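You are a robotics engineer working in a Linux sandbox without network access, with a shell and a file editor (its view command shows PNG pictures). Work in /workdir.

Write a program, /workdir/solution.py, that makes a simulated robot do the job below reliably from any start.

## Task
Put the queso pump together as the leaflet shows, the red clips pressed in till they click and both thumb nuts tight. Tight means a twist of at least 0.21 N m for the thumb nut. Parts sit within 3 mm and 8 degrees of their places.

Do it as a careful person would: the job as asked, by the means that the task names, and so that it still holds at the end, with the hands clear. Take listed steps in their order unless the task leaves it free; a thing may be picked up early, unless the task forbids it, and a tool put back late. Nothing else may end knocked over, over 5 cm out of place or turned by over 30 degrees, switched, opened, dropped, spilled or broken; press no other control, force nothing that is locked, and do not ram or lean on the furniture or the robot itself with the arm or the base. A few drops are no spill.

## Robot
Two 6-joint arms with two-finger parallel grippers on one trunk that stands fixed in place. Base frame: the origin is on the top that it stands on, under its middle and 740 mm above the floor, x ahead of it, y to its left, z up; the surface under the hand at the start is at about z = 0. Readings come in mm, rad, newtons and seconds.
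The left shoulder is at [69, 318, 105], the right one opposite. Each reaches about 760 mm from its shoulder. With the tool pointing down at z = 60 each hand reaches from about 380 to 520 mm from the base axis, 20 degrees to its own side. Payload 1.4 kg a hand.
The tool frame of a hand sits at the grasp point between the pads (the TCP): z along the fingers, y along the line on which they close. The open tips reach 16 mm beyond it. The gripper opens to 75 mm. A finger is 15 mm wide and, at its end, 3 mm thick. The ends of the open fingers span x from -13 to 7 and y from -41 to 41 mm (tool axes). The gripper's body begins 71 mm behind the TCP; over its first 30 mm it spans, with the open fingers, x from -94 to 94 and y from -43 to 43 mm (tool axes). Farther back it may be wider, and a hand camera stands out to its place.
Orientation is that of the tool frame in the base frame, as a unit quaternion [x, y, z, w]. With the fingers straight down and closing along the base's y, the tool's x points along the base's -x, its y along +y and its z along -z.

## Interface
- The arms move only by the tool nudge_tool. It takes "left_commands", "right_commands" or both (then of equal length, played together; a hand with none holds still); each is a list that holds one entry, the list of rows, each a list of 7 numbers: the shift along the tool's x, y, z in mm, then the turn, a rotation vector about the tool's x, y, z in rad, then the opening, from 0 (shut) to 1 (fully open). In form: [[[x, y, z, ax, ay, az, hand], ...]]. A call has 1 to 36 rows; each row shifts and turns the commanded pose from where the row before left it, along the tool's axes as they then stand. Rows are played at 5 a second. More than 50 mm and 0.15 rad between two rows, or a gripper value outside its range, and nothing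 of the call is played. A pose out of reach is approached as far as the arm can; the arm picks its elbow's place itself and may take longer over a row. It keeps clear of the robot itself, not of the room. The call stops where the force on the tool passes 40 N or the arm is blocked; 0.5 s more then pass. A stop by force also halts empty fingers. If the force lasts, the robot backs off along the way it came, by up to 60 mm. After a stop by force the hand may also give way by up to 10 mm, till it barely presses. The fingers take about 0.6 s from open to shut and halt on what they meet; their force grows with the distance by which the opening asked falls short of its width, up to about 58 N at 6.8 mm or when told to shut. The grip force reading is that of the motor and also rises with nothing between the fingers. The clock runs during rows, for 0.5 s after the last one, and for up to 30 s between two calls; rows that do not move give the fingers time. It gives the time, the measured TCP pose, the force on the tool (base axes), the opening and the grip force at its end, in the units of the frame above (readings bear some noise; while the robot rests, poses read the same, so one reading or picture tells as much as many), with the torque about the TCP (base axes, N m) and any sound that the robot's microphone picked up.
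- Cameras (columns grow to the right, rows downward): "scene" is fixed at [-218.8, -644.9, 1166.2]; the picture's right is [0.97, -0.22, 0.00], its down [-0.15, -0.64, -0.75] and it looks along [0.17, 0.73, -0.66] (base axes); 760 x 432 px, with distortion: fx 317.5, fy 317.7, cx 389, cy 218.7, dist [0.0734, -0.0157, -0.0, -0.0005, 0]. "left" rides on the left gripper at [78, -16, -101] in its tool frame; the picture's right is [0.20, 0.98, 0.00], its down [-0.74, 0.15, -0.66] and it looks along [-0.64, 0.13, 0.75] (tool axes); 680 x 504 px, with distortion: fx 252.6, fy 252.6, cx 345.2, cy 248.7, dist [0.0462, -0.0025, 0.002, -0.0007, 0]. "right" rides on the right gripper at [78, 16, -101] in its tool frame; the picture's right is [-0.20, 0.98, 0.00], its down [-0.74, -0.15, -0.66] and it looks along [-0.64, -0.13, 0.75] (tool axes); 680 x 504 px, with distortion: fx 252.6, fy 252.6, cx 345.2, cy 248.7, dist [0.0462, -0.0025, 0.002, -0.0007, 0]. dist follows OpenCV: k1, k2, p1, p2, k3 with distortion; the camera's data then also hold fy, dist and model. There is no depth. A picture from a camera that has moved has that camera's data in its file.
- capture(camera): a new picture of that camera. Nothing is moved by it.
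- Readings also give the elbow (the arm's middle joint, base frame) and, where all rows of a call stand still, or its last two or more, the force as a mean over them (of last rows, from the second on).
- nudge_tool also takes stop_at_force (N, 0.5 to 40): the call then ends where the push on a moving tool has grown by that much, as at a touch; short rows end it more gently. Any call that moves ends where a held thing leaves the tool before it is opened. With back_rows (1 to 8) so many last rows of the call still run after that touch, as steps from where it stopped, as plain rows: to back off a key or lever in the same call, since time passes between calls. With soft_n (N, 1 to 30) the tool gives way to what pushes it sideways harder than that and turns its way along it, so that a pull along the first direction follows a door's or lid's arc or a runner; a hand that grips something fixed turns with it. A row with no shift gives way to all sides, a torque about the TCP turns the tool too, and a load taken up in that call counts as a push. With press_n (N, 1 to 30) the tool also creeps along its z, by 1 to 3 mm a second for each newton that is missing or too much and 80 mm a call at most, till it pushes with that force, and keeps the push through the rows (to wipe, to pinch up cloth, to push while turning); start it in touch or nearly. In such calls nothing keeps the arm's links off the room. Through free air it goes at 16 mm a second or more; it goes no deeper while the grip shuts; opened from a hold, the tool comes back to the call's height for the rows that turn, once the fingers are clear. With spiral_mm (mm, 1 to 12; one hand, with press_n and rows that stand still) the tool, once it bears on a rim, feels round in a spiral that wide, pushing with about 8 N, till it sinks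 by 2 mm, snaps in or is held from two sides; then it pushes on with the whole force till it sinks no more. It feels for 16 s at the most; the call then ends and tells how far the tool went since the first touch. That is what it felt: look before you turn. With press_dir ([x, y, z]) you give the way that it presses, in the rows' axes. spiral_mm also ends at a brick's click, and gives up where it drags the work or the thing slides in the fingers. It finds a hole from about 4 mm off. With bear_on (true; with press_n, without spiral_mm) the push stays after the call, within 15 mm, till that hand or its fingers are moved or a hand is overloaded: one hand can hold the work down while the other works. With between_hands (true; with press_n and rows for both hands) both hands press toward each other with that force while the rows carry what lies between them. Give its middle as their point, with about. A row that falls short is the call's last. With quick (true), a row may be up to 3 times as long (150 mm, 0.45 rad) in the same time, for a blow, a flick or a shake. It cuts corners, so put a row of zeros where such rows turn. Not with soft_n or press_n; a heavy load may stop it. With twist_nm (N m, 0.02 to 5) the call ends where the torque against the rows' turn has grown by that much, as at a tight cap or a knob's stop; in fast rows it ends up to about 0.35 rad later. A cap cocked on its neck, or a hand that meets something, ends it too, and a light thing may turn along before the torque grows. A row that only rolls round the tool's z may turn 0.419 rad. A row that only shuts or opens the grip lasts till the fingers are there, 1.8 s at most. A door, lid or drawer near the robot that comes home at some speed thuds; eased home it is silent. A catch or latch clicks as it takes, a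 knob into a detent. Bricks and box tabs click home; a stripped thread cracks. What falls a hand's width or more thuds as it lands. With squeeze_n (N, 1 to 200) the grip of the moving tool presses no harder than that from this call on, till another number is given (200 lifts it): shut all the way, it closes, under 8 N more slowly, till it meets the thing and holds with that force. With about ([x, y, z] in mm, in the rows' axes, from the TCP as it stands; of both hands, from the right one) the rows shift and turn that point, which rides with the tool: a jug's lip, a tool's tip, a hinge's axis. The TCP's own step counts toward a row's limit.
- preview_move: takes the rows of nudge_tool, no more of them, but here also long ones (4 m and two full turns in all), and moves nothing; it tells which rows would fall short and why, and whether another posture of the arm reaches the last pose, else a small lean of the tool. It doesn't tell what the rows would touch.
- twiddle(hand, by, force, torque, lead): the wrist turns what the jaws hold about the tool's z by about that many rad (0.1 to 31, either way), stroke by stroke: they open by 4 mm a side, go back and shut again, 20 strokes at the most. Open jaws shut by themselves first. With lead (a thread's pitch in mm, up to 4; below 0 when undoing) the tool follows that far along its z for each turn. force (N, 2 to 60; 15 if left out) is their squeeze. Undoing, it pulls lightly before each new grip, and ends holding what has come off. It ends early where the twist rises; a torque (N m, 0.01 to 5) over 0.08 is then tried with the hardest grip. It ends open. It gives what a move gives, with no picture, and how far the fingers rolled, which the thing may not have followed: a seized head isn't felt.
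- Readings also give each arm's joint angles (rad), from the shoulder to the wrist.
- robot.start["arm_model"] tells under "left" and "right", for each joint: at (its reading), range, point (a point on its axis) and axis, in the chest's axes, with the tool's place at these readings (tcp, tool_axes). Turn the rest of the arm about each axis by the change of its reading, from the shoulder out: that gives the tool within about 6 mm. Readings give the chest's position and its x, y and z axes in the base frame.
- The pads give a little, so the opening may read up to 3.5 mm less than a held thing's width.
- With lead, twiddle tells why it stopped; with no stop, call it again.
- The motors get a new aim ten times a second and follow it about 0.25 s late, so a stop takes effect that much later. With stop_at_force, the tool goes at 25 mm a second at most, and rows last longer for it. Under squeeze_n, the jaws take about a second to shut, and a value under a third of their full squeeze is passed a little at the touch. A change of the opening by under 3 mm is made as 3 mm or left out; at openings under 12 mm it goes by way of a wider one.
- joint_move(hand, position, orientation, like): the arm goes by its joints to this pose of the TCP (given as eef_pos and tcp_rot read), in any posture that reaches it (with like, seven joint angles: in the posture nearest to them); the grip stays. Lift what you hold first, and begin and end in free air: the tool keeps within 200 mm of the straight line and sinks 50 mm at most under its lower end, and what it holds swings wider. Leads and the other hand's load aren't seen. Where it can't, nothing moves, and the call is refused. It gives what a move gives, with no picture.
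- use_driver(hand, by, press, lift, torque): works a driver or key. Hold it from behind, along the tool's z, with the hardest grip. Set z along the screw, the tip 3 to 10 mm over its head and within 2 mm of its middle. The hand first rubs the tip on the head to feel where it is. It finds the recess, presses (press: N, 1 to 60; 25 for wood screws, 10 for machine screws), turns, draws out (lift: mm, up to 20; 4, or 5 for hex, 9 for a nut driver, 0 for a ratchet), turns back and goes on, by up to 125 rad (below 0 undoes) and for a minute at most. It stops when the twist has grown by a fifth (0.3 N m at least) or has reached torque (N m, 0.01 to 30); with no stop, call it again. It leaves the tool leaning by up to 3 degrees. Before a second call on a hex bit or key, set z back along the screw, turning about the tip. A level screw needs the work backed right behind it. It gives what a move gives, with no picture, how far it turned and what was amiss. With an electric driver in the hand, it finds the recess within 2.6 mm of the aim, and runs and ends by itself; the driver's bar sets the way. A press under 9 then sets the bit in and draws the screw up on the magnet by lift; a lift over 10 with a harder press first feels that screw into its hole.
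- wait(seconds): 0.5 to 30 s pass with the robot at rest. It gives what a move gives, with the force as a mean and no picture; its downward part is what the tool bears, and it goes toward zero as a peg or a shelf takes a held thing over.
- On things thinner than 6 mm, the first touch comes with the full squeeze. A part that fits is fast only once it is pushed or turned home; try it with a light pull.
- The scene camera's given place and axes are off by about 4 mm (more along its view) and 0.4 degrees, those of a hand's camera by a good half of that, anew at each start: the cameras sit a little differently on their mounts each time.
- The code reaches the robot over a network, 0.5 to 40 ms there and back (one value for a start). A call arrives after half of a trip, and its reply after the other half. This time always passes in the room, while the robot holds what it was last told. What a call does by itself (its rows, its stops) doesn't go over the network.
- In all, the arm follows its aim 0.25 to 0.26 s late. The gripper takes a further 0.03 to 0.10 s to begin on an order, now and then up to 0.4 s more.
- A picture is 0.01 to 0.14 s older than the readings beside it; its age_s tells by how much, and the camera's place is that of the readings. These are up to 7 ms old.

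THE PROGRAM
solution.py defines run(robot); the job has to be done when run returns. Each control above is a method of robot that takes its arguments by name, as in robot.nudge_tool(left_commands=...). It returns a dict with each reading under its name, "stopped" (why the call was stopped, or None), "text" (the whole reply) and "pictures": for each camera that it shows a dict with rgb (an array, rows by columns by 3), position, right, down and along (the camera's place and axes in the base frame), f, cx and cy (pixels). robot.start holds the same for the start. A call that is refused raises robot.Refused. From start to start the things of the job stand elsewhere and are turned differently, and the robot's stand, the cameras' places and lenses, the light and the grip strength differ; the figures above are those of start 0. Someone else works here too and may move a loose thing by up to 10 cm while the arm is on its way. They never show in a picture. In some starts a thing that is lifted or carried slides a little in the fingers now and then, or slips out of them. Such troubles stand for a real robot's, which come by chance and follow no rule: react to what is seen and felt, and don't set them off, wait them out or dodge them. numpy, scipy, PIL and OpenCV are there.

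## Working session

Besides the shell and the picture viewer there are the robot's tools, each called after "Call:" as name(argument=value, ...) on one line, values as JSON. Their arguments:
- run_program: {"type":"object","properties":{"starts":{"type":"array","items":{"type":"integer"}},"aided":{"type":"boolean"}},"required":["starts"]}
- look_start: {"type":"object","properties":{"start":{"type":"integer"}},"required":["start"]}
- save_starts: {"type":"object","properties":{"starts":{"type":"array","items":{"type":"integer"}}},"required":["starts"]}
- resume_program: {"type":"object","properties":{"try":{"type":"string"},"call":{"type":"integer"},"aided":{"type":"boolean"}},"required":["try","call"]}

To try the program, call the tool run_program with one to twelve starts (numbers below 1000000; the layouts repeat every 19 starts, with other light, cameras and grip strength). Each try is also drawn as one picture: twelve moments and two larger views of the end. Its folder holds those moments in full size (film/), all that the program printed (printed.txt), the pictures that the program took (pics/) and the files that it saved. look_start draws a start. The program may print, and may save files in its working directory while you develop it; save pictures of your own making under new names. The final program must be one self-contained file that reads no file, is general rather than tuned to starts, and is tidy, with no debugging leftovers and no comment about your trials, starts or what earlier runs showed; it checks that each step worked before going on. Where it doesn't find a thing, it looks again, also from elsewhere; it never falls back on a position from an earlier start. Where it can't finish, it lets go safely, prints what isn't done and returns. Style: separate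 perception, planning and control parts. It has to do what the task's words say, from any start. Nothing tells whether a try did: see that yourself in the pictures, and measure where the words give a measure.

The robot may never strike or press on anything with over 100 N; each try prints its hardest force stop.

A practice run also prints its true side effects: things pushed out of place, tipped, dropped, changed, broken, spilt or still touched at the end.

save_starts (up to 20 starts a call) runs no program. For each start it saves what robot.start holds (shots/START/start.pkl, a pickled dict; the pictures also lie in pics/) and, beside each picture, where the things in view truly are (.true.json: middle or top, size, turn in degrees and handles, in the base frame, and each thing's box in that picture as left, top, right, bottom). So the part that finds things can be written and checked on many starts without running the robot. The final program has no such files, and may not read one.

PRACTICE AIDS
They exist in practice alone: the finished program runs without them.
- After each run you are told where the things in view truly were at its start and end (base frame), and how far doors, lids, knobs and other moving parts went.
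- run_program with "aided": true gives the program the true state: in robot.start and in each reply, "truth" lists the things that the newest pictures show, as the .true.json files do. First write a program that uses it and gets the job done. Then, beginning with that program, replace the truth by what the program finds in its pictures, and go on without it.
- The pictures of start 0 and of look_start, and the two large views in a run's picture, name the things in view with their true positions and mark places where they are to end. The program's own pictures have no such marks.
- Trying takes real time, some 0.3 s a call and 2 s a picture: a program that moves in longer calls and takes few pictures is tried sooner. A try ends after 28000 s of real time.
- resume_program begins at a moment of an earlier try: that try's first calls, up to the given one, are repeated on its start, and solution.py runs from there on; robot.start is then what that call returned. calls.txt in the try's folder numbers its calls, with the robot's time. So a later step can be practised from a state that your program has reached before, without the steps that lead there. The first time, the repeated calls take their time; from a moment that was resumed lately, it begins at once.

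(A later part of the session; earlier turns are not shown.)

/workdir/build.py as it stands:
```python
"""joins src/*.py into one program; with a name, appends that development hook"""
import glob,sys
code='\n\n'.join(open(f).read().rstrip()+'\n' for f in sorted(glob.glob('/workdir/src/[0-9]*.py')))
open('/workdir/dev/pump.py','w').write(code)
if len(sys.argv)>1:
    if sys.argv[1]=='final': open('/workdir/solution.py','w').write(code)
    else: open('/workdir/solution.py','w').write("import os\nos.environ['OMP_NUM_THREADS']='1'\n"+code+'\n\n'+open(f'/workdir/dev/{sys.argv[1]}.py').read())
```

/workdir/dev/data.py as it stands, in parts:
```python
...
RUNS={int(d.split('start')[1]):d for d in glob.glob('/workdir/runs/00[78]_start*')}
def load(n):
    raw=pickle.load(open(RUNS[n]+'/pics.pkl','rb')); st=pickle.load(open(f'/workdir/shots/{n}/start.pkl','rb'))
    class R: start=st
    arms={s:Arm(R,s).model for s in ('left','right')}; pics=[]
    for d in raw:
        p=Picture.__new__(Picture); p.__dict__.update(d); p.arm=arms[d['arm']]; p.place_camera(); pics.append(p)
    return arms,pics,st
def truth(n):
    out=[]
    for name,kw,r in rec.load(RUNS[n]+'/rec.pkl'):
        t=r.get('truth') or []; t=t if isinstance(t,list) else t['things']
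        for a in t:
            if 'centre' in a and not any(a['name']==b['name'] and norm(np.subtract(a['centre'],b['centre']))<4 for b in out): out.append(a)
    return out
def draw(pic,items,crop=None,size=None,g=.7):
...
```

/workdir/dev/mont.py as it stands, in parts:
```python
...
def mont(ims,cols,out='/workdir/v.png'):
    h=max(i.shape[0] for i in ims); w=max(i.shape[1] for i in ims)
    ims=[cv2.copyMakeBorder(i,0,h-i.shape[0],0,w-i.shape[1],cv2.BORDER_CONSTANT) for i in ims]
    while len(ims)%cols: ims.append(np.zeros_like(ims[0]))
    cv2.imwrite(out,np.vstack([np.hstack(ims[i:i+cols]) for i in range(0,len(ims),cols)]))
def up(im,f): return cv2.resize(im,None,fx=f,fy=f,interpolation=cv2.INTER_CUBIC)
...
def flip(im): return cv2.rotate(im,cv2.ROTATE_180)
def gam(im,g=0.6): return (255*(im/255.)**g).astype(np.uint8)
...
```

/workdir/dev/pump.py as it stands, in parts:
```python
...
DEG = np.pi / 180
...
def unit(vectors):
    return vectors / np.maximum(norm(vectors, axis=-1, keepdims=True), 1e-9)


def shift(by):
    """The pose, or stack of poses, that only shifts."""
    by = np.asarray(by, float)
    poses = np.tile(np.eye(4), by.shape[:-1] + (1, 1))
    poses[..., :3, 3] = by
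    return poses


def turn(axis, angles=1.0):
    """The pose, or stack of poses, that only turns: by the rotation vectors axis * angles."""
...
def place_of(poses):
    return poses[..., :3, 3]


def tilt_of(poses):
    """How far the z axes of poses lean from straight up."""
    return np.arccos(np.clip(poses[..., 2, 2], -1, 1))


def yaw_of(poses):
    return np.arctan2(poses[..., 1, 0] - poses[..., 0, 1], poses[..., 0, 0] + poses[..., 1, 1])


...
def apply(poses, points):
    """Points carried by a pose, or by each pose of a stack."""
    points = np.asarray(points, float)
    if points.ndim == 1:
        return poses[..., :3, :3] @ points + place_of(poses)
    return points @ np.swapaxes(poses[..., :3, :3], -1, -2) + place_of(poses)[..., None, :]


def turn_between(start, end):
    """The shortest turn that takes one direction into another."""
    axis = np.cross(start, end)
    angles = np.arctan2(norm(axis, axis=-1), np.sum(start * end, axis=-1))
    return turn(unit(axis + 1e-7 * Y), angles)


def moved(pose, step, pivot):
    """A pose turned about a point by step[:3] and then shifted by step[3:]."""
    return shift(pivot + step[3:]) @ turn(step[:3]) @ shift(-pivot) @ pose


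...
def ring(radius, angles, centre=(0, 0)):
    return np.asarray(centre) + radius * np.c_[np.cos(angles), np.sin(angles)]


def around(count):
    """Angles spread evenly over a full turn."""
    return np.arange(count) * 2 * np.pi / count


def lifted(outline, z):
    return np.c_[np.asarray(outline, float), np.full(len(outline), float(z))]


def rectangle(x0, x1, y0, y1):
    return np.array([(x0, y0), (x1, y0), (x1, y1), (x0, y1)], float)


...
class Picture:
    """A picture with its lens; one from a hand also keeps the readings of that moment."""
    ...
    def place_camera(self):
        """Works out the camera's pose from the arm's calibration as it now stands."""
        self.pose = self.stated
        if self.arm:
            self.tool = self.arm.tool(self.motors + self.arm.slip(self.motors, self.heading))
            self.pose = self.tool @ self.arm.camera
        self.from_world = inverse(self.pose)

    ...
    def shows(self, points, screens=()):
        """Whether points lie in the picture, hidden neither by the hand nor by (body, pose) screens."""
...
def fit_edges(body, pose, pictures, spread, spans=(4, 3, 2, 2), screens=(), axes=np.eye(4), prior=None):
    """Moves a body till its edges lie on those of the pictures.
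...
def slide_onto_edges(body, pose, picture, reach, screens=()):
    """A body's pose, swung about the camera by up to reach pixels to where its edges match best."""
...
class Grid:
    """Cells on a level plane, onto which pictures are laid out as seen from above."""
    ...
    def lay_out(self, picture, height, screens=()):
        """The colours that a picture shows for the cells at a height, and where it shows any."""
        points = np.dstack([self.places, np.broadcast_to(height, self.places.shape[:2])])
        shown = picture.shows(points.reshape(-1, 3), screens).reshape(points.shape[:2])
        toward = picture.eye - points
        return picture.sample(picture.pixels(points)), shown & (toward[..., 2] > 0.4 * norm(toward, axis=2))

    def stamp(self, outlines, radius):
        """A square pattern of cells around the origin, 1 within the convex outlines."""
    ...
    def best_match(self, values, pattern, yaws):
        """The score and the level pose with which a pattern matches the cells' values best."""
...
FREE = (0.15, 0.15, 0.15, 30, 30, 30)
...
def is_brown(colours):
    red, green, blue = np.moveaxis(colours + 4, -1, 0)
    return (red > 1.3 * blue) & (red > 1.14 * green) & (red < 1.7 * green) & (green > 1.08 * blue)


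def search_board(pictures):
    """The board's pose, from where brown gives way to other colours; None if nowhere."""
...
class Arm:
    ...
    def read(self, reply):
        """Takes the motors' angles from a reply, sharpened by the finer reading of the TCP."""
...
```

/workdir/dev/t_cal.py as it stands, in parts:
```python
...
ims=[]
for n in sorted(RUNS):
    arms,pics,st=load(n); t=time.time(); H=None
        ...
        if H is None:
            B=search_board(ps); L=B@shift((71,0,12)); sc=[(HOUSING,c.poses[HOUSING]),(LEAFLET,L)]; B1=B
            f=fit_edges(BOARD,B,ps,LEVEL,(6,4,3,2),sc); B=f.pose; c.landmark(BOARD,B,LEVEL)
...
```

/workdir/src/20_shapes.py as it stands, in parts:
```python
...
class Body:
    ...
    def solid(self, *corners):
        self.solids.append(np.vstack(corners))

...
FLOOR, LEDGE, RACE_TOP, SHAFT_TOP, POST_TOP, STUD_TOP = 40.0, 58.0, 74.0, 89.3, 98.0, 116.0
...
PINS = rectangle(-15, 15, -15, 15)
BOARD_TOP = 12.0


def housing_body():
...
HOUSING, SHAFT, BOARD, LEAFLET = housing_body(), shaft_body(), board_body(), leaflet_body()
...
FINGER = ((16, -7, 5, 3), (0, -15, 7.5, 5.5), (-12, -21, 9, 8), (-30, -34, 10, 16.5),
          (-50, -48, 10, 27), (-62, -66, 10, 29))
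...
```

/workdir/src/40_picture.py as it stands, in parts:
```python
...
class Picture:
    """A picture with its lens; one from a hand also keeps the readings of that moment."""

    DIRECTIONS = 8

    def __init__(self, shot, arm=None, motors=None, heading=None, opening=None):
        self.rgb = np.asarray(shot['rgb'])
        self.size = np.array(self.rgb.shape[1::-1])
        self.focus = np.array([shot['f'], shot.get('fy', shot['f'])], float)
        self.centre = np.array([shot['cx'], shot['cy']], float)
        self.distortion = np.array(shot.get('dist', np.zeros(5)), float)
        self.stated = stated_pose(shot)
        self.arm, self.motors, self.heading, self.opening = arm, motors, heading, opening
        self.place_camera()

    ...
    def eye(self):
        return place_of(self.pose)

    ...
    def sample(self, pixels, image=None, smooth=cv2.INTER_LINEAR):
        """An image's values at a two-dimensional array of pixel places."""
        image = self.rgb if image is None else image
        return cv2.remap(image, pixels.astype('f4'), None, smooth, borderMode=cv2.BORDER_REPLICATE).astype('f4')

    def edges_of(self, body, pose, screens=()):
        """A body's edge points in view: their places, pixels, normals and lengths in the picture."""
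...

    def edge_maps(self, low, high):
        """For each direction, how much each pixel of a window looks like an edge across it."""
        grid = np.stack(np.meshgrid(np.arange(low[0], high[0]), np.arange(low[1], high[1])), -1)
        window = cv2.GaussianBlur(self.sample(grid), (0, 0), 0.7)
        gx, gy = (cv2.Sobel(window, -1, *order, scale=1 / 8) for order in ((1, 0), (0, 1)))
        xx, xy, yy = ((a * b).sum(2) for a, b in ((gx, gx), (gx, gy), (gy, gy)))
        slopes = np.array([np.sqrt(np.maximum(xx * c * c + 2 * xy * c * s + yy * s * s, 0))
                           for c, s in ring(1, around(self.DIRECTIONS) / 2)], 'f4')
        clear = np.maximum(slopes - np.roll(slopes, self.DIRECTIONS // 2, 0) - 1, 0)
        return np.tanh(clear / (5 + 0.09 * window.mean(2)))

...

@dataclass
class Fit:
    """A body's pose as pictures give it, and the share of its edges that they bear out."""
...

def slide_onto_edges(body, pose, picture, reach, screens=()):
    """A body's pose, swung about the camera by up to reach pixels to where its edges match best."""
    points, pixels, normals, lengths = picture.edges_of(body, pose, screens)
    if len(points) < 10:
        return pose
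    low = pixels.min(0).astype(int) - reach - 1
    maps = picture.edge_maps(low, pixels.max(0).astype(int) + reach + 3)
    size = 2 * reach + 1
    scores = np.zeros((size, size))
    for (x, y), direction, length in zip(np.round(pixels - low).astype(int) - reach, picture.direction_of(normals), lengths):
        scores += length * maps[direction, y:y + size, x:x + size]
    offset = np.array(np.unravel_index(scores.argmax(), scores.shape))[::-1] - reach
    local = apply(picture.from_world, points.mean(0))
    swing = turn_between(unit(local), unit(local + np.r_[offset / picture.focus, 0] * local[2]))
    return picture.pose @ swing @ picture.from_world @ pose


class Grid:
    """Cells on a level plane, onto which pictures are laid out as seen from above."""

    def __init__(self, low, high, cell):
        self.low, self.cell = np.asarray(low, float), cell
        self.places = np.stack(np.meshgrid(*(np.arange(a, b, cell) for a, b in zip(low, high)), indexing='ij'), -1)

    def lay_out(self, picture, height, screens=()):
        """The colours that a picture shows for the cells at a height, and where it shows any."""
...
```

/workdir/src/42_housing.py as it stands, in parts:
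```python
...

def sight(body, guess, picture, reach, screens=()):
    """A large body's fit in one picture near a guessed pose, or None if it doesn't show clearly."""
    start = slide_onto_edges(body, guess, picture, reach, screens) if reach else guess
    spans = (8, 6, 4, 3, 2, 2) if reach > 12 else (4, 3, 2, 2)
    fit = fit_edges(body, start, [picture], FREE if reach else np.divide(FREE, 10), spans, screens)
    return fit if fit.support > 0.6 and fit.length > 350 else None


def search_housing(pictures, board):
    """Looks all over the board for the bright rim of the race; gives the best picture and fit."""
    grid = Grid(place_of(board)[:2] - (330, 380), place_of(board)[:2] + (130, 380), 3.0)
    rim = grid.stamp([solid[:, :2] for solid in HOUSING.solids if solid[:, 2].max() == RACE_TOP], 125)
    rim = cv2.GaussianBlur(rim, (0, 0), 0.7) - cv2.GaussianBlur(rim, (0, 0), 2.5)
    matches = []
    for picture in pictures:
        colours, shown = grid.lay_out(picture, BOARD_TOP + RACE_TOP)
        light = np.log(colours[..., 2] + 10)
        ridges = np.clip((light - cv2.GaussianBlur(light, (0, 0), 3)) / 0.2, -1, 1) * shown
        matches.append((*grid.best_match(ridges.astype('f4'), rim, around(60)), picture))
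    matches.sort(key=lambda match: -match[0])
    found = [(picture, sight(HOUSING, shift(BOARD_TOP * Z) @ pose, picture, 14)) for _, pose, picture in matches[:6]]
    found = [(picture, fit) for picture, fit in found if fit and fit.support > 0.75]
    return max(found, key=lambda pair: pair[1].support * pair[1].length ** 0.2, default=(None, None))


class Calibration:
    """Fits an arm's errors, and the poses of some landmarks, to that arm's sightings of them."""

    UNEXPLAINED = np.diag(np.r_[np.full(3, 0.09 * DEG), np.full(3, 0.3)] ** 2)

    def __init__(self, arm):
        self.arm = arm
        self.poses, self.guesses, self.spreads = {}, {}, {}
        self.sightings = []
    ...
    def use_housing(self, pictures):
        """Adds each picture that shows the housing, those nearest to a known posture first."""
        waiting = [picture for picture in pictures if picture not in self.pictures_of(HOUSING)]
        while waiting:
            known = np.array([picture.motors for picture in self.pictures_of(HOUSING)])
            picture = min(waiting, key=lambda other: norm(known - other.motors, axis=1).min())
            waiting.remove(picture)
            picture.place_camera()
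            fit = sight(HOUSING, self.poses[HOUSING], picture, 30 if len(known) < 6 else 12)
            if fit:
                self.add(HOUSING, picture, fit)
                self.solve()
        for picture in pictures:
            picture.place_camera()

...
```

View /workdir/start0/pics/000_scene.png

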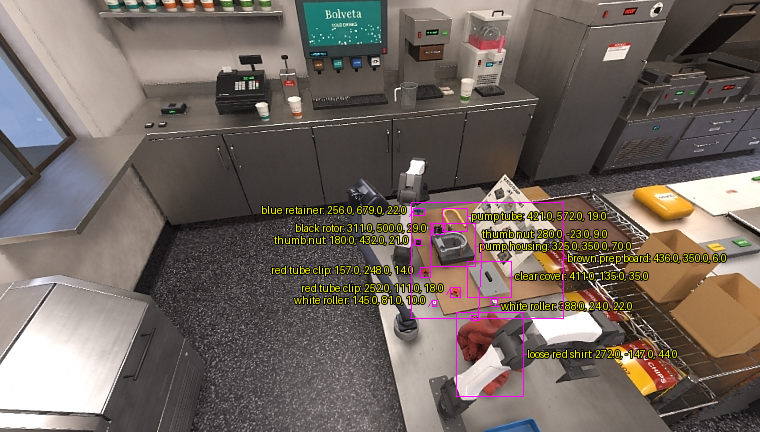

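```bash
cd /workdir && python3 - <<'E'
import re,numpy as np
cur=None;out={}
for l in open('all_truth.txt'):
    if l.startswith('---'): cur=int(l.split()[-1]); out[cur]=[]; continue
    m=re.match(r'\s+(.*?) \[(.*?)\] (.*?) yaw (\S+) tilt (\S+)',l)
    name=m.group(1); c=eval(m.group(2))
    short={'pump housing':'H','bronze bush':'bu','black rotor':'ro','white roller':'r','blue retainer':'re','pump tube':'T','clear cover':'C','red tube clip':'c','thumb nut':'n'}.get(name)
    if short: out[cur].append(f"{short}({c[0]:.0f},{c[1]:.0f})"+(f"t{m.group(5)}" if m.group(5)!='0' else '')+(f"y{float(m.group(4)):.0f}" if short in 'HTC' else ''))
for k,v in out.items(): print(k,' '.join(v))
E
cat > /tmp/a.py <<'E'
import sys; sys.path.insert(0,'/workdir/dev')
from data import *
arms,pics,st=load(0)
mont([up(flip(gam(np.ascontiguousarray(p.rgb[:,:,::-1]),.8)),.75) for p in pics[:10]][::1][:9],3)
E
OMP_NUM_THREADS=1 python3 /tmp/a.py
```

```text
0 H(325,350)y-90 bu(160,583)t33 ro(311,500) r(249,519) r(147,673)t90 r(145,81) r(388,24) re(256,679) T(421,572)y0 C(411,135)y-90 c(157,248)t90 c(252,111)t90 n(180,432) n(280,-23)t180
1 H(325,-50)y-90 bu(186,276) ro(250,118) r(478,61) r(191,164) r(180,-360) r(315,-313) re(314,244) T(421,172)y0 C(411,-265)y-90 c(79,-53)t90 c(285,-387)t99 n(183,-19) n(463,-90)
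2 H(300,279)y79 bu(195,684)t36 ro(295,534) r(281,617) r(184,582) r(214,44) r(307,133) re(398,687)t23 T(421,552)y-6 C(398,69)y-95 c(174,180)t90 c(428,298)t90 n(140,228) n(272,-17)t180
3 H(309,355)y-88 bu(165,571) ro(256,661) r(458,467) r(350,505) r(191,-5)t90 r(272,30) re(404,484) T(415,627)y176 C(401,142)y-88 c(173,386)t90 c(160,144)t90 n(263,196) n(286,134)
4 H(325,350)y-90 bu(470,414) ro(415,533) r(262,697)t90 r(144,479)t90 r(223,-14)t90 r(247,108) re(308,567) T(464,668)y114 C(411,135)y-90 c(159,159)t117 c(319,140)t90 n(155,388)t50 n(358,10)t50
5 H(325,-50)y-90 bu(458,4) ro(290,152) r(228,174) r(478,69) r(180,-362) r(479,-172) re(219,265) T(494,248)y108 C(420,-349)y-169 c(309,-173)t90 c(243,-390)t113 n(155,-40)t46 n(443,-213)
6 H(303,352)y-176 bu(176,614) ro(282,496) r(175,527) r(285,646) r(194,66) r(193,140) re(207,684)t25 T(421,572)y0 C(362,51)y-85 c(129,423)t90 c(262,76)t90 n(271,174) n(440,262)
7 H(325,-50)y-90 bu(458,40) ro(297,115) r(243,181) r(145,250)t90 r(188,-369) r(437,-143) re(311,262) T(421,172)y0 C(411,-265)y-90 c(180,-90)t90 c(310,-388)t90 n(133,-99) n(323,-278)
8 H(325,350)y-90 bu(303,564) ro(157,682)t20 r(380,463) r(234,527) r(154,62) r(258,68) re(287,661) T(421,572)y0 C(411,135)y-90 c(169,372)t90 c(226,135) n(276,150) n(462,265)
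9 H(325,350)y-90 ro(456,387) r(246,661) r(213,-8) r(305,86) T(421,572)y0 C(402,46)y93 c(210,268)t90 c(240,79)t90 n(182,396) n(447,171)
10 H(316,356)y-87 ro(183,670) r(160,51) r(271,36) re(304,570) T(402,582)y3 C(411,145)y-87 c(142,295)t77 n(240,227) n(257,98)
11 H(325,350)y-90 bu(233,473) ro(311,500) r(260,673) r(217,678) r(148,60) r(319,35) re(161,570)t28 T(421,572)y0 C(411,135)y-90 c(237,235)t90 c(226,135) n(128,239) n(304,107)
12 H(325,-50)y-90 bu(158,155)t30 ro(453,31) r(280,210) r(393,69) r(223,-421) r(235,-403)t90 re(289,111) T(428,194)y12 C(411,-265)y-90 c(120,-58)t90 c(464,-71)t90 n(156,69)t49 n(314,-316)
13 H(325,350)y-90 bu(279,666) ro(311,500) r(422,479) r(183,539) r(129,101) r(357,-3)t90 re(181,486) T(423,603)y-3 C(411,135)y-90 c(467,271)t90 n(223,184) n(446,344)
14 H(325,350)y-90 bu(287,520) ro(410,496) r(201,700)t90 r(250,650) r(152,119) r(392,21) re(306,638) T(467,623)y-88 C(411,135)y-90 c(197,344)t90 c(226,135) n(179,424) n(315,71)
15 H(319,348)y-91 bu(290,673) r(137,505)t90 r(350,640) r(205,21) r(180,145) re(155,641)t22 T(431,529)y177 C(401,132)y-91 c(183,250)t90 c(241,134)t90 n(164,441) n(458,296)
16 H(212,69)t2y2 bu(407,67) ro(186,359) r(276,277) r(444,190) r(327,-163) re(283,360) T(415,339)y-7 C(411,-165)y-90 c(263,-103)t90 c(357,54)t90 n(149,-63)t90 n(344,-291)t49
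17 H(223,336)t1y-2 bu(404,388) ro(400,523) r(429,330) r(231,25) r(322,34) re(181,567) T(330,641)y-96 C(411,135)y-90 c(257,148)t90 n(258,204) n(277,79)
18 H(325,350)y-90 bu(203,477) ro(447,566) r(173,10) r(397,27) re(295,619) T(156,662)t6y-74 C(411,135)y-90 c(337,11)t73 n(171,219) n(296,130)
```

View /workdir/v.png

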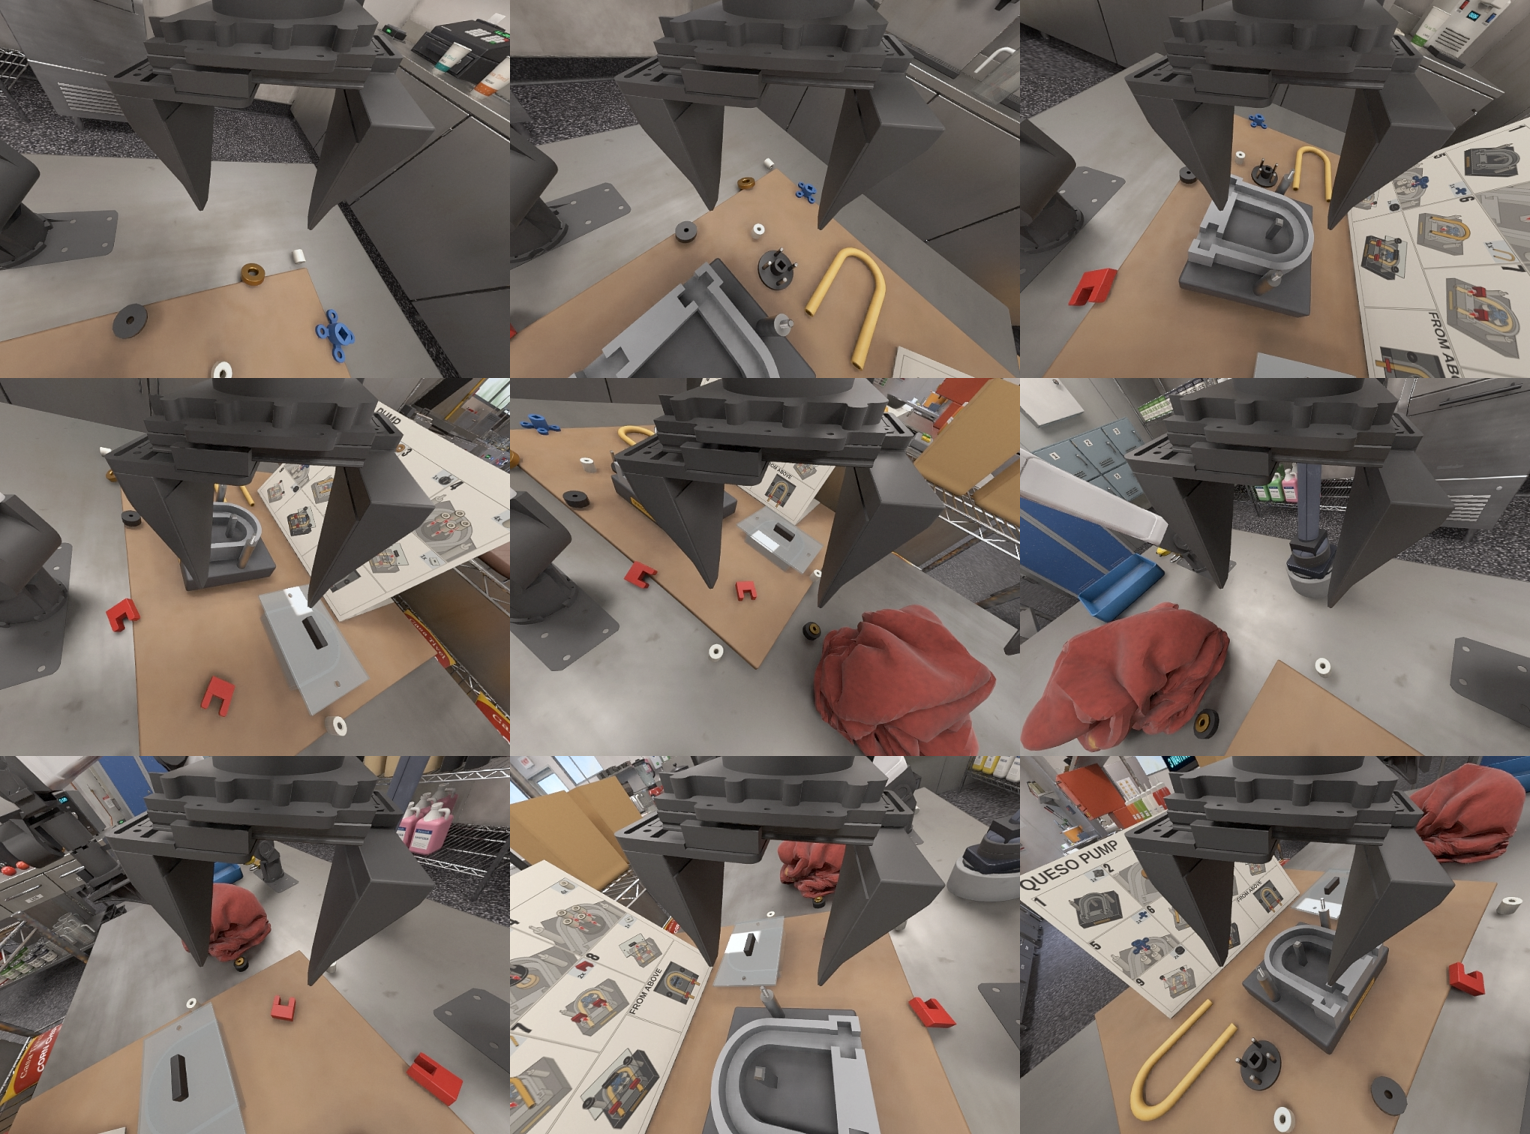

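```bash
cd /workdir && python3 build.py && cat > /tmp/a.py <<'E'
import sys; sys.path.insert(0,'/workdir/dev')
from data import *
ims=[]
for n,side in ((16,'left'),(5,'right'),(17,'left')):
    arms,pics,st=load(n); board=search_board([Picture(st['pictures']['scene'])]); pictures=[p for p in pics if p.arm.side==side and p.tag=='fan']
    grid = Grid(place_of(board)[:2] - (330, 380), place_of(board)[:2] + (130, 380), 3.0)
    rim = grid.stamp([solid[:, :2] for solid in HOUSING.solids if solid[:, 2].max() == RACE_TOP], 125)
    rim = cv2.GaussianBlur(rim, (0, 0), 0.7) - cv2.GaussianBlur(rim, (0, 0), 2.5)
    matches=[]
    for picture in pictures:
        colours, shown = grid.lay_out(picture, BOARD_TOP + RACE_TOP)
        light = np.log(colours[..., 2] + 10)
        ridges = np.clip((light - cv2.GaussianBlur(light, (0, 0), 3)) / 0.2, -1, 1) * shown
        matches.append((*grid.best_match(ridges.astype('f4'), rim, around(60)), picture))
    matches.sort(key=lambda match: -match[0])
    for s,T,p in matches[:4]:
        T=shift(12*Z)@T; g=slide_onto_edges(HOUSING,T,p,14); f=fit_edges(HOUSING,g,[p],FREE,(8,6,4,3,2,2))
        print(n,side,round(s),place_of(T),round(yaw_of(T)/DEG),'%.2f %.0f'%(f.support,f.length),place_of(f.pose),round(tilt_of(f.pose)/DEG))
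        if n!=17: ims.append(draw(p,[(HOUSING,f.pose)],size=420))
mont(ims,4)
E
OMP_NUM_THREADS=1 python3 /tmp/a.py
```

```text
16 left 100 [473. 269.  12.] 96 0.23 1218 [461.44 280.26  10.79] 5
16 left 97 [170. 107.  12.] 96 0.21 1706 [181.96 112.53  24.13] 3
16 left 91 [215. 110.  12.] 36 0.37 1112 [210.11 110.5   -0.81] 3
16 left 89 [458.  68.  12.] -90 0.29 1843 [452.25  56.68   9.63] 2
5 right 129 [327. -30.  12.] 0 0.50 1336 [324.78 -37.39  18.25] 2
5 right 115 [348. -39.  12.] -6 0.55 1049 [348.54 -37.02  17.19] 4
5 right 104 [318. -42.  12.] 90 0.24 1328 [300.87 -41.26   9.43] 4
5 right 95 [360. -45.  12.] -6 0.51 1221 [348.89 -43.55  24.01] 2
17 left 200 [219.04 341.52  12.  ] 90 0.86 1810 [219.57 341.47  10.36] 2
17 left 136 [225.04 338.52  12.  ] 90 0.90 1886 [224.57 336.75  12.49] 2
17 left 136 [219.04 341.52  12.  ] 90 0.89 1537 [220.12 338.98   9.64] 2
17 left 136 [216.04 347.52  12.  ] 90 0.91 1860 [217.11 345.34   8.6 ] 1
```

View /workdir/v.png

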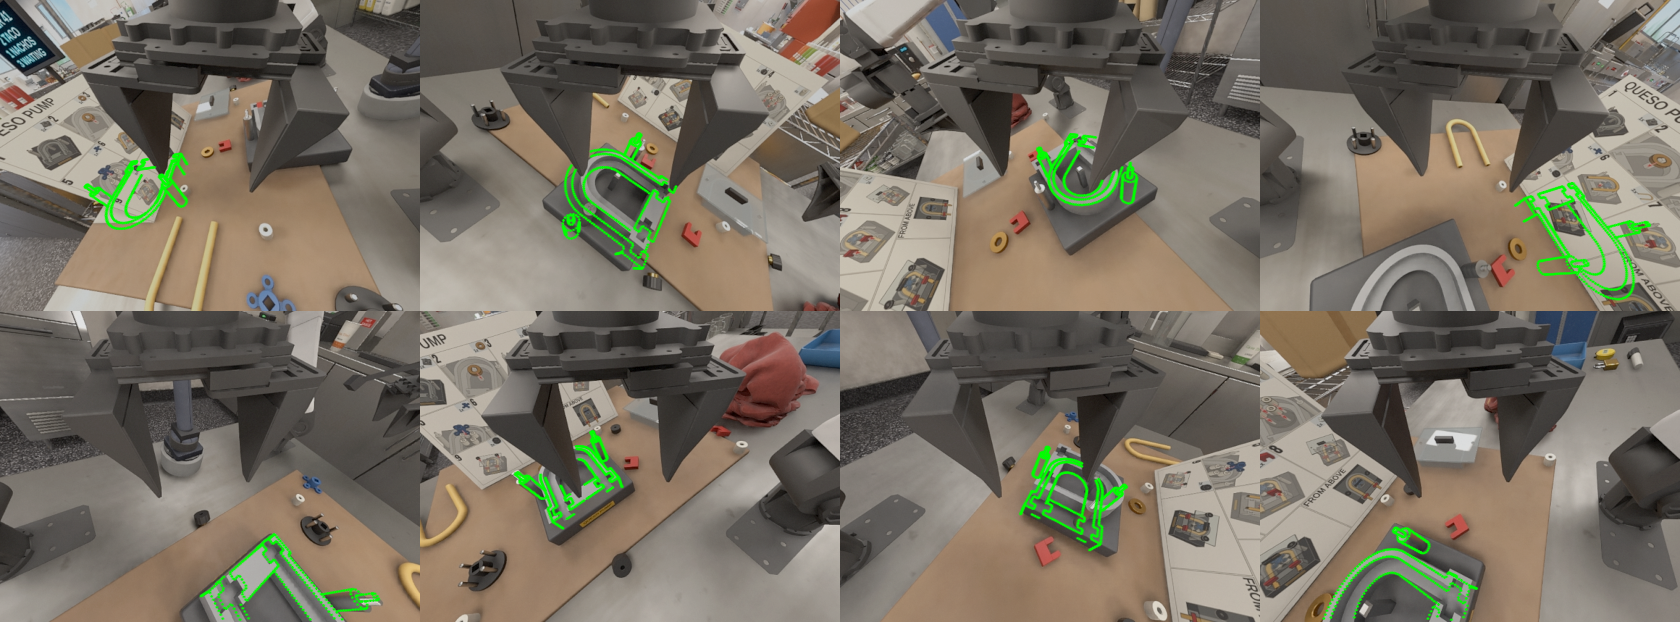

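```bash
cd /workdir && python3 - <<'E'
import re
s=open('src/40_picture.py').read()
a=s.index('    def edge_maps(self'); b=s.index('@dataclass\nclass Fit')
s=s[:a].rstrip()+'''


class EdgeSearch:
    """Tells how well edge points match a picture, for every shift of up to reach pixels."""

    DIRECTIONS = 8

    def __init__(self, picture, pixels, reach):
        self.reach = reach
        self.low = np.maximum(pixels.min(0).astype(int), 0) - reach - 1
        high = np.maximum(np.minimum(pixels.max(0).astype(int), picture.size) + reach + 3, self.low + 2 * reach + 2)
        grid = np.stack(np.meshgrid(*map(np.arange, self.low, high)), -1)
        window = cv2.GaussianBlur(picture.sample(grid), (0, 0), 0.7)
        gx, gy = (cv2.Sobel(window, -1, *order, scale=1 / 8) for order in ((1, 0), (0, 1)))
        xx, xy, yy = ((a * b).sum(2) for a, b in ((gx, gx), (gx, gy), (gy, gy)))
        slopes = np.array([np.sqrt(np.maximum(xx * c * c + 2 * xy * c * s + yy * s * s, 0))
                           for c, s in ring(1, around(self.DIRECTIONS) / 2)], 'f4')
        clear = np.maximum(slopes - np.roll(slopes, self.DIRECTIONS // 2, 0) - 1, 0)
        maps = np.tanh(clear / (5 + 0.09 * window.mean(2)))
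        self.windows = np.lib.stride_tricks.sliding_window_view(maps, (2 * reach + 1,) * 2, axis=(1, 2))

    def scores(self, pixels, normals, lengths):
        """The length of edge that is matched, by the shift's row and column."""
        x, y = np.clip(np.round(pixels - self.low).astype(int) - self.reach, 0, np.subtract(self.windows.shape[2:0:-1], 1)).T
        angles = np.arctan2(normals[:, 1], normals[:, 0])
        direction = np.round(angles / np.pi * self.DIRECTIONS).astype(int) % self.DIRECTIONS
        return np.tensordot(lengths.astype('f4'), self.windows[direction, y, x], 1)


'''+s[b:]
s=s.replace('''    DIRECTIONS = 8

    def __init__(self, shot''','''    def __init__(self, shot''')
a=s.index('def slide_onto_edges'); b=s.index('class Grid')
s=s[:a]+'''def slide_onto_edges(body, pose, picture, reach, screens=(), scales=(1,), yaws=(0,)):
    """A body's pose, swung about the camera by up to reach pixels to where its edges match best.

    Its distance from the camera is tried at the given scales, and its turn with the given yaws.
    """
    points, pixels, normals, lengths = picture.edges_of(body, pose, screens)
    if len(points) < 10:
        return pose
    middle = points.mean(0)
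    changes = [moved(np.eye(4), np.r_[yaw * Z, (scale - 1) * (middle - picture.eye)], middle) for scale in scales for yaw in yaws]
    pixels = picture.pixels(apply(np.array(changes), points))
    search = EdgeSearch(picture, np.vstack(pixels), reach)
    scores = np.array([search.scores(variant, normals, lengths) for variant in pixels])
    best, row, column = np.unravel_index(scores.argmax(), scores.shape)
    local = apply(picture.from_world, middle)
    offset = np.r_[(np.array([column, row]) - reach) / picture.focus, 0]
    return picture.pose @ turn_between(unit(local), unit(local + offset * local[2])) @ picture.from_world @ changes[best] @ pose


'''+s[b:]
open('src/40_picture.py','w').write(s)
s=open('src/42_housing.py').read()
a=s.index('def sight('); b=s.index('class Calibration')
s=s[:a]+'''def sight(body, guess, picture, reach, screens=()):
    """A large body's fit in one picture near a guessed pose, or None if it doesn't show clearly."""
    wide = (np.arange(0.88, 1.13, 0.04), np.arange(-8, 9, 4) * DEG) if reach > 12 else ()
    start = slide_onto_edges(body, guess, picture, reach, screens, *wide) if reach else guess
    spans = (6, 4, 3, 2, 2) if wide else (4, 3, 2, 2)
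    fit = fit_edges(body, start, [picture], FREE if reach else np.divide(FREE, 10), spans, screens)
    return fit if fit.support > 0.6 and fit.length > 350 else None


def search_housing(pictures, board):
    """Looks all over the board for the bright rim of the race; gives the best picture and fit."""
    grid = Grid(place_of(board)[:2] - (330, 380), place_of(board)[:2] + (110, 380), 3.0)
    rim = grid.stamp([solid[:, :2] for solid in HOUSING.solids if solid[:, 2].max() == RACE_TOP], 125)
    rim = cv2.GaussianBlur(rim, (0, 0), 0.7) - cv2.GaussianBlur(rim, (0, 0), 2.5)
    for height in BOARD_TOP + np.array([0, 16, -16]):
        matches = []
        for picture in pictures:
            colours, shown = grid.lay_out(picture, height + RACE_TOP, [(LEAFLET, board @ LEAFLET_ON_BOARD)])
            light = np.log(colours[..., 2] + 10)
            ridges = np.clip((light - cv2.GaussianBlur(light, (0, 0), 3)) / 0.2, -1, 1) * shown
            matches.append((*grid.best_match(ridges.astype('f4'), rim, around(48)), picture))
        matches.sort(key=lambda match: -match[0])
        found = [(picture, sight(HOUSING, shift(height * Z) @ pose, picture, 16)) for _, pose, picture in matches[:5]]
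        found = [(picture, fit) for picture, fit in found if fit and fit.support > 0.75]
        if found:
            return max(found, key=lambda pair: pair[1].support * pair[1].length ** 0.2)
    return None, None


'''+s[b:]
s=s.replace("picture, 30 if len(known) < 6 else 12)","picture, 26 if len(known) < 4 else 12)")
open('src/42_housing.py','w').write(s)
s=open('src/20_shapes.py').read()
s=s.replace("BOARD_TOP = 12.0\n","BOARD_TOP = 12.0\nLEAFLET_ON_BOARD = shift((74.5, 0, BOARD_TOP))\n")
open('src/20_shapes.py','w').write(s)
E
python3 build.py; sed -i 's/B@shift((71,0,12))/B@LEAFLET_ON_BOARD/g; s/^for n in sorted(RUNS):/for n in [int(a) for a in sys.argv[1:]] or sorted(RUNS):/; /^    if n in (0,)/d; /^mont/d' dev/t_cal.py
cd dev; (OMP_NUM_THREADS=1 python3 t_cal.py 0 1 2 3 4 5 6 > /tmp/o1 2>&1 &  OMP_NUM_THREADS=1 python3 t_cal.py 7 8 9 10 12 16 17 >/tmp/o2 2>&1; wait); cat /tmp/o1 /tmp/o2 | cut -c1-250
```

```text
0 left 14 18 0.76 H [343.77 351.45  12.12] [-0.02  0.02] B [ -8. -14.] [-0.14 -3.73] [8.14 1.73] tilt [-0.02 -0.59] [-0.05 -0.59] chi 2.5 2.8 L [75.67 -0.15] 0.70 5.8s
1 right 14 14 0.83 H [334.97 -47.54  12.16] [-0.03  0.01] B [-16.   2.] [ 0.03 -1.56] [-0.03  3.56] tilt [-0.19 -0.99] [-0.28 -0.94] chi 1.5 1.8 L [74.3  -1.02] 0.61 5.5s
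1 left 14 13 0.83 H [334.97 -47.5   12.25] [-0.05  0.04] B [-16.   2.] [ 0.04 -1.52] [-0.04  3.52] tilt [ 0.07 -0.82] [ 0.1 -0.8] chi 1.5 2.6 L [74.14 -0.09] 0.62 9.4s
2 left 15 17 0.69 H [281.65 281.19  12.09] [-0.04 -0.01] B [-20. -22.] [ 2.3  -2.48] [-6.3   0.48] tilt [ 0.18 -1.06] [ 0.19 -1.14] chi 2.1 2.6 L [75.36 -0.09] 0.66 5.9s
3 left 14 17 0.76 H [313.27 361.33  12.11] [-0.03  0.02] B [-49.9  -21.86] [1.06 0.78] [-5.43  7.35] tilt [-0.31 -1.24] [-0.35 -1.25] chi 2.3 2.6 L [74.37 -1.07] 0.64 5.9s
4 left 14 18 0.79 H [334.63 351.07  12.15] [ 0. -0.] B [ -8. -18.] [ 1.05 -3.26] [-1.05  1.26] tilt [-0.08 -0.83] [-0.07 -0.78] chi 1.9 2.5 L [74.89  2.14] 0.69 6.0s
5 right 14 16 0.72 H [320.8  -49.24  12.15] [-0.03 -0.  ] B [-16. -14.] [ 2.19 -2.83] [-14.19   0.83] tilt [-0.07 -1.08] [-0.09 -1.09] chi 1.5 1.8 L [74.11 -1.28] 0.65 5.5s
5 left 14 14 0.72 H [320.84 -49.18  12.25] [-0.04  0.03] B [-16. -14.] [ 2.23 -2.76] [-14.23   0.76] tilt [ 0.18 -0.83] [ 0.26 -0.78] chi 2.0 2.3 L [73.87 -0.23] 0.64 9.1s
6 left 14 16 0.70 H [292.35 341.15  12.14] [-0.05  0.01] B [ 8. 22.] [ 2.87 -1.85] [-10.87  -0.15] tilt [ 0.08 -0.56] [ 0.09 -0.64] chi 2.8 2.6 L [75.17  0.04] 0.72 5.6s
7 right 13 15 0.80 H [354.   -49.18  12.09] [-0.03 -0.03] B [ -8. -14.] [ 1.26 -3.29] [18.74  1.29] tilt [-0.4  -0.58] [-0.41 -0.53] chi 2.4 2.7 L [74.27 -1.23] 0.63 8.4s
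7 left 13 13 0.80 H [354.03 -49.13  12.24] [-0.08 -0.02] B [ -8. -14.] [ 1.29 -3.24] [18.71  1.24] tilt [ 0.09 -0.61] [ 0.16 -0.62] chi 1.5 2.1 L [75.19 -0.94] 0.63 12.1s
8 left 14 18 0.80 H [349.31 341.64  12.16] [-0.04  0.01] B [-8. -6.] [ 2.   -4.62] [ 13.96 -10.09] tilt [ 0.26 -0.72] [ 0.26 -0.75] chi 2.4 2.5 L [74.74 -1.93] 0.67 6.1s
9 left 14 17 0.70 H [328.87 348.14  12.14] [-0.04  0.01] B [ 0. -6.] [ 1.49 -3.3 ] [-5.49 -2.7 ] tilt [-0.07 -0.41] [-0.07 -0.52] chi 1.8 2.5 L [74.76  0.61] 0.66 5.7s
10 left 15 19 0.78 H [324.86 354.3   12.19] [-0.06  0.03] B [-15.37   9.13] [2.14 0.28] [-1.51 -3.15] tilt [ 0.01 -0.97] [-0.06 -0.97] chi 1.8 2.3 L [75.76 -0.02] 0.68 6.3s
12 right 14 16 0.83 H [335.37 -55.79  12.17] [-0.04  0.03] B [-4. -6.] [0.01 0.46] [-0.01 -6.46] tilt [-0.03 -0.83] [-0.1  -0.82] chi 1.4 1.7 L [74.63 -1.38] 0.66 5.6s
12 left 13 12 0.83 H [335.4  -55.76  12.3 ] [-0.06  0.06] B [-4. -6.] [0.03 0.5 ] [-0.03 -6.5 ] tilt [-0.04 -0.95] [ 0.   -0.94] chi 1.7 2.5 L [75.23 -0.66] 0.62 9.4s
16 left 14 12 0.59 H [227.66  81.88  12.39] [-0.45 -0.06] B [4. 2.] [ 0.56 -1.17] [15.44 -0.83] tilt [0.26 0.95] [0.33 0.52] chi 3.2 4.2 L [69.46  0.66] 0.61 8.0s
16 right 11 9 0.59 H [227.63  81.81  12.43] [-0.63 -0.04] B [4. 2.] [ 0.54 -1.24] [15.46 -0.76] tilt [-0.09  1.21] [-0.28  1.08] chi 2.1 2.9 L [72.91 -1.7 ] 0.67 11.8s
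17 left 18 13 0.49 H [226.81 349.1   13.18] [-1.13  0.18] B [-60.96  17.52] [ 1.39 -1.37] [2.61 3.37] tilt [0.12 0.93] [-0.04 -0.21] chi 1.9 2.4 L [78.47  1.36] 0.67 6.8s
```

```bash
cd /workdir && cat >> dev/data.py <<'E'
NAMES={'bronze bush':'bush','black rotor':'rotor','white roller':'roller','blue retainer':'retainer','pump tube':'tube','clear cover':'cover','red tube clip':'clip','thumb nut':'nut'}
def calibrated(n):
    arms,pics,st=load(n); H,B,L,E=pickle.load(open(f'/tmp/cal{n}.pkl','rb'))
    for s in arms: arms[s].errors=E[s]
    for p in pics: p.place_camera()
    tr=truth(n); h=[t for t in tr if 'housing' in t['name']][0]; b=[t for t in tr if 'board' in t['name']][0]
    Ht=shift((*h['centre'][:2],12))@turn(Z,(h['yaw']+90)*DEG)@shift(12*X); Bt=shift((*b['centre'][:2],0))@turn(Z,(b['yaw']+90)*DEG)
    M=turn(Z,yaw_of(B)-yaw_of(Bt)); M=shift(place_of(H)*(1,1,0)-apply(M,place_of(Ht)*(1,1,0)))@M
    parts=[dict(t,name=NAMES[t['name']],at=apply(M,t['centre'])) for t in tr if t['name'] in NAMES]
    return arms,pics,H,B,L,parts
E
cat > /tmp/a.py <<'E'
import sys; sys.path.insert(0,'/workdir/dev')
from data import *
print(truth(0)[1])
import collections
S=collections.defaultdict(list); rows=[]
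for n in sorted(RUNS):
    arms,pics,H,B,L,parts=calibrated(n); sc=[(HOUSING,H),(LEAFLET,L)]
    for side in arms:
        ps=[p for p in pics if p.arm.side==side]
        if not ps: continue
        g=Grid(place_of(B)[:2]-(260,320),place_of(B)[:2]+(60,320),10.)
        c=np.vstack([(lambda c,s:c[s])(*g.lay_out(p,12,sc)) for p in ps]); c=c[is_brown(c)]; m=np.median(c,0)
        g=Grid((100,B[1,3]-300),(150,B[1,3]+300),10.); t=np.vstack([(lambda c,s:c[s])(*g.lay_out(p,0,sc)) for p in ps])
        print(n,side,m,np.percentile(c[:,1],[5,95]),np.percentile(t[:,1],[5,50,95]),np.median(t/t[:,1:2],0))
    row=[]
    for name in ('bush','roller','clip','nut','nut','rotor','retainer','cover'):
        t=[t for t in parts if t['name']==name]; t=t[-1 if len(row)!=3 else 0]
        ps=[p for p in pics if p.tag=='fan' and p.shows(t['at'][None]+np.array([[0,0,0],[15,0,0],[-15,0,0],[0,15,0],[0,-15,0]]),sc).all()]
        if not ps: row.append(np.zeros((110,110,3),'u1')); continue
        p=min(ps,key=lambda p:norm(p.eye-t['at'])); u=p.pixels(t['at']); h=(90 if name=='cover' else 36)*250/norm(p.eye-t['at'])
        row.append(flip(p.sample(u+np.stack(np.meshgrid(*[np.linspace(-h,h,110)]*2),-1))[...,::-1].astype('u1')))
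    rows.append(row)
mont([r[k] for k in range(8) for r in rows],len(rows))
E
OMP_NUM_THREADS=1 python3 /tmp/a.py
```

```text
{'name': 'bronze bush', 'centre': [160.0, 583.0, 13.0], 'size': [36.0, 34.0, 9.0], 'yaw': 63.0, 'tilt': 33, 'foot_top_z': [-3.0, 30.0]}
0 left [143. 111.  84.] [ 72. 133.] [ 56. 126. 162.] [1.06 1.   0.94]
1 left [171. 135.  97.] [ 82. 168.] [ 91. 146. 187.] [1.06 1.   0.88]
1 right [210. 164. 118.] [101. 203.] [121.  182.5 253. ] [1.06 1.   0.89]
2 left [195. 152. 111.] [105. 172.] [ 84.1 164.  214. ] [1.06 1.   0.91]
3 left [178. 131.  95.] [ 87. 162.] [ 89. 143. 184.] [1.12 1.   0.9 ]
4 left [166. 130.  97.] [ 90. 148.] [ 78. 145. 203.] [1.05 1.   0.92]
5 left [139. 107.  81.] [ 68. 134.] [ 67. 116. 151.] [1.06 1.   0.92]
5 right [124.  94.  69.] [ 64. 110.] [ 67. 102. 141.] [1.06 1.   0.92]
6 left [177. 138.  98.] [ 91.7 163. ] [ 98.05 156.   195.  ] [1.06 1.   0.89]
7 left [157. 121.  86.] [ 75. 166.] [ 67.   143.   185.35] [1.07 1.   0.86]
7 right [175. 130.  89.] [ 85. 172.] [ 67. 132. 203.] [1.09 1.   0.86]
8 left [159. 123.  87.] [ 81. 152.] [ 58. 143. 188.] [1.04 1.   0.91]
9 left [155. 120.  89.] [ 76. 141.] [ 97. 135. 172.] [1.06 1.   0.92]
10 left [194. 150. 103.] [104. 175.] [ 91. 163. 224.] [1.05 1.   0.87]
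12 left [155. 118.  86.] [ 70. 154.] [ 78. 135. 175.] [1.09 1.   0.89]
12 right [179. 131.  94.] [ 78. 154.] [ 87. 140. 200.] [1.12 1.   0.89]
16 left [131. 101.  73.] [ 73. 118.] [ 51. 101. 134.] [1.07 1.   0.9 ]
16 right [167. 129.  90.] [ 96. 155.] [ 53. 118. 187.] [1.06 1.   0.88]
17 left [172. 130.  94.] [ 84. 154.] [ 75.95 129.   172.  ] [1.08 1.   0.89]
```

View /workdir/v.png

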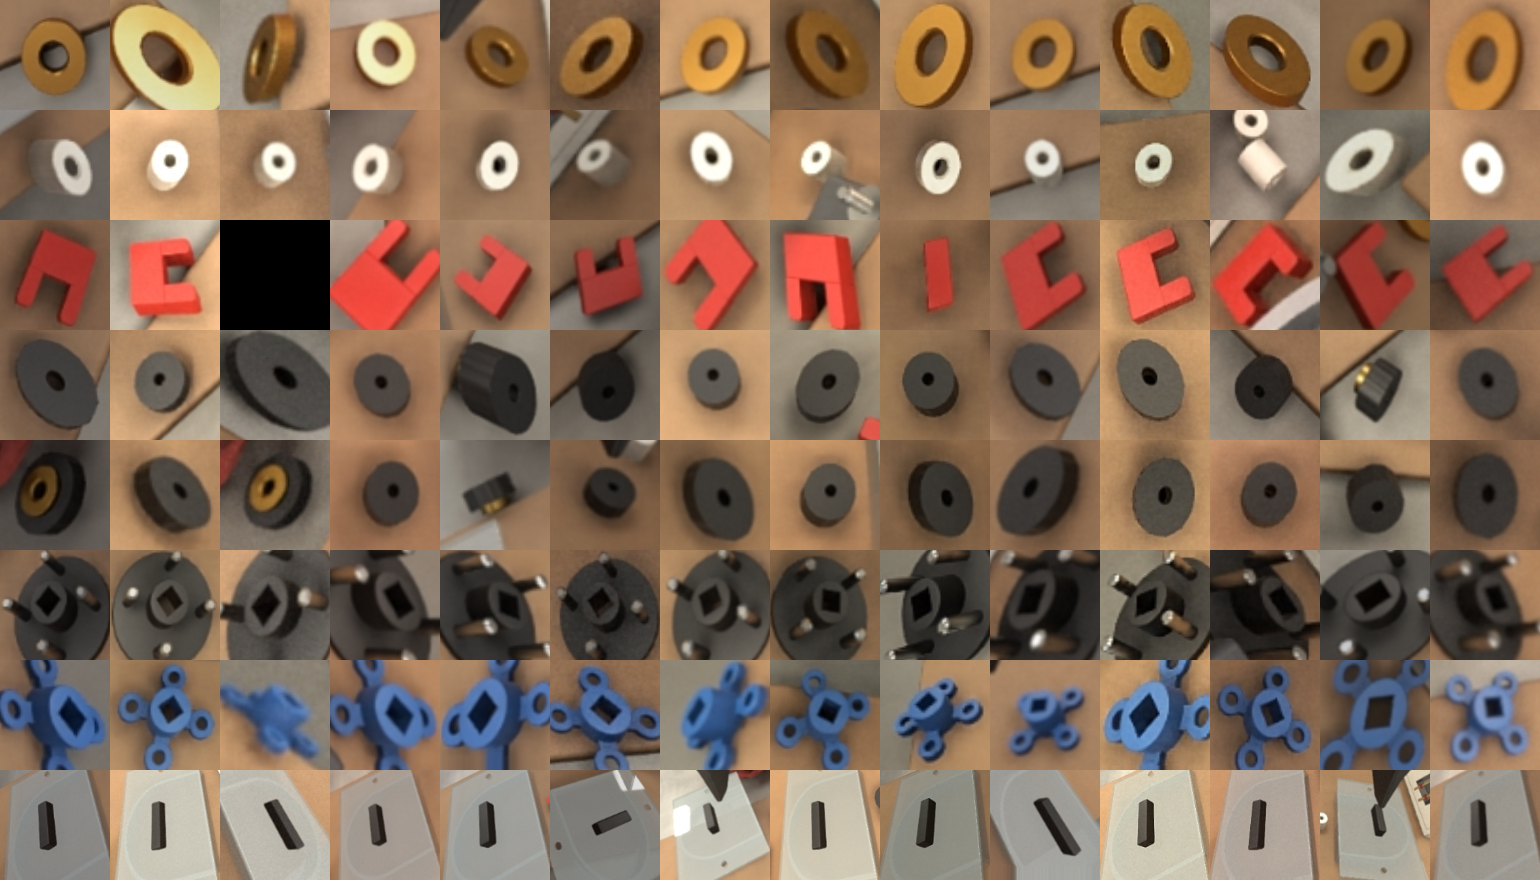

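```bash
cd /workdir && cat > /tmp/a.py <<'E'
import sys; sys.path.insert(0,'/workdir/dev')
from data import *
ims=[];ms=[]
for n in (0,1,2,3,5,7,12):
    arms,pics,H,B,L,parts=calibrated(n); sc=[(HOUSING,H),(LEAFLET,L)]
    side='left' if n!=7 else 'right'
    ps=[p for p in pics if p.arm.side==side]; print(n,arms[side].errors[15:18],arms[side].errors[12:15]/DEG,ps[0].opening)
    im=np.percentile([p.rgb for p in ps],70,axis=0).astype('u1'); p=ps[0]
    for sg in (1,-1):
        tip=apply(p.tool,(-1,sg*38,8)); u=p.pixels(tip); h=36
        g=u+np.stack(np.meshgrid(*[np.linspace(-h,h,216)]*2),-1); c=gam(p.sample(g,im,cv2.INTER_CUBIC)[...,::-1].astype('u1'),.7).copy()
        for z,x0,x1,t in FINGER[:3]:
            q=(p.pixels(apply(p.tool,lifted(rectangle(x0,x1,sg*p.opening/2,sg*(p.opening/2+t)),z)))-u+h)*215/(2*h)
            cv2.polylines(c,[np.round(q*16).astype('i4')],True,(0,255,0),1,cv2.LINE_AA,4)
        ims.append(flip(c))
    if n in (0,1,12):
        g=Grid((-60,B[1,3]-600),(600,B[1,3]+450),2.0); A=[];
        for p in pics:
            c,s=g.lay_out(p,10,sc); c[~s]=np.nan; A.append(c)
        import warnings; warnings.simplefilter('ignore')
        m=np.nan_to_num(np.nanmedian(A,0)).astype('u1')[::-1,::-1,::-1]; ms.append(np.ascontiguousarray(m))
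mont(ims[0::2]+ims[1::2],7); a=cv2.imread('/workdir/v.png'); b=np.hstack(ms); w=max(a.shape[1],b.shape[1])
cv2.imwrite('/workdir/v.png',np.vstack([np.pad(x,((0,0),(0,w-x.shape[1]),(0,0))) for x in (a,b)]))
E
OMP_NUM_THREADS=1 python3 /tmp/a.py
```

```text
0 [-0.84  1.99  0.74] [-0.19 -0.04 -0.07] 75.1
1 [ 0.06  0.24 -1.96] [-0.06 -0.17  0.02] 75.1
2 [-2.21  0.37  1.98] [-0.1  -0.08  0.03] 75.0
3 [ 1.26  2.29 -0.55] [-0.25  0.08 -0.13] 75.0
5 [ 1.23  1.09 -1.31] [-0.02  0.05 -0.  ] 75.0
7 [-3.15  1.49  2.01] [-0.11 -0.11 -0.12] 75.0
12 [-4.22  1.99 -1.44] [ 0.25 -0.05 -0.08] 75.1
```

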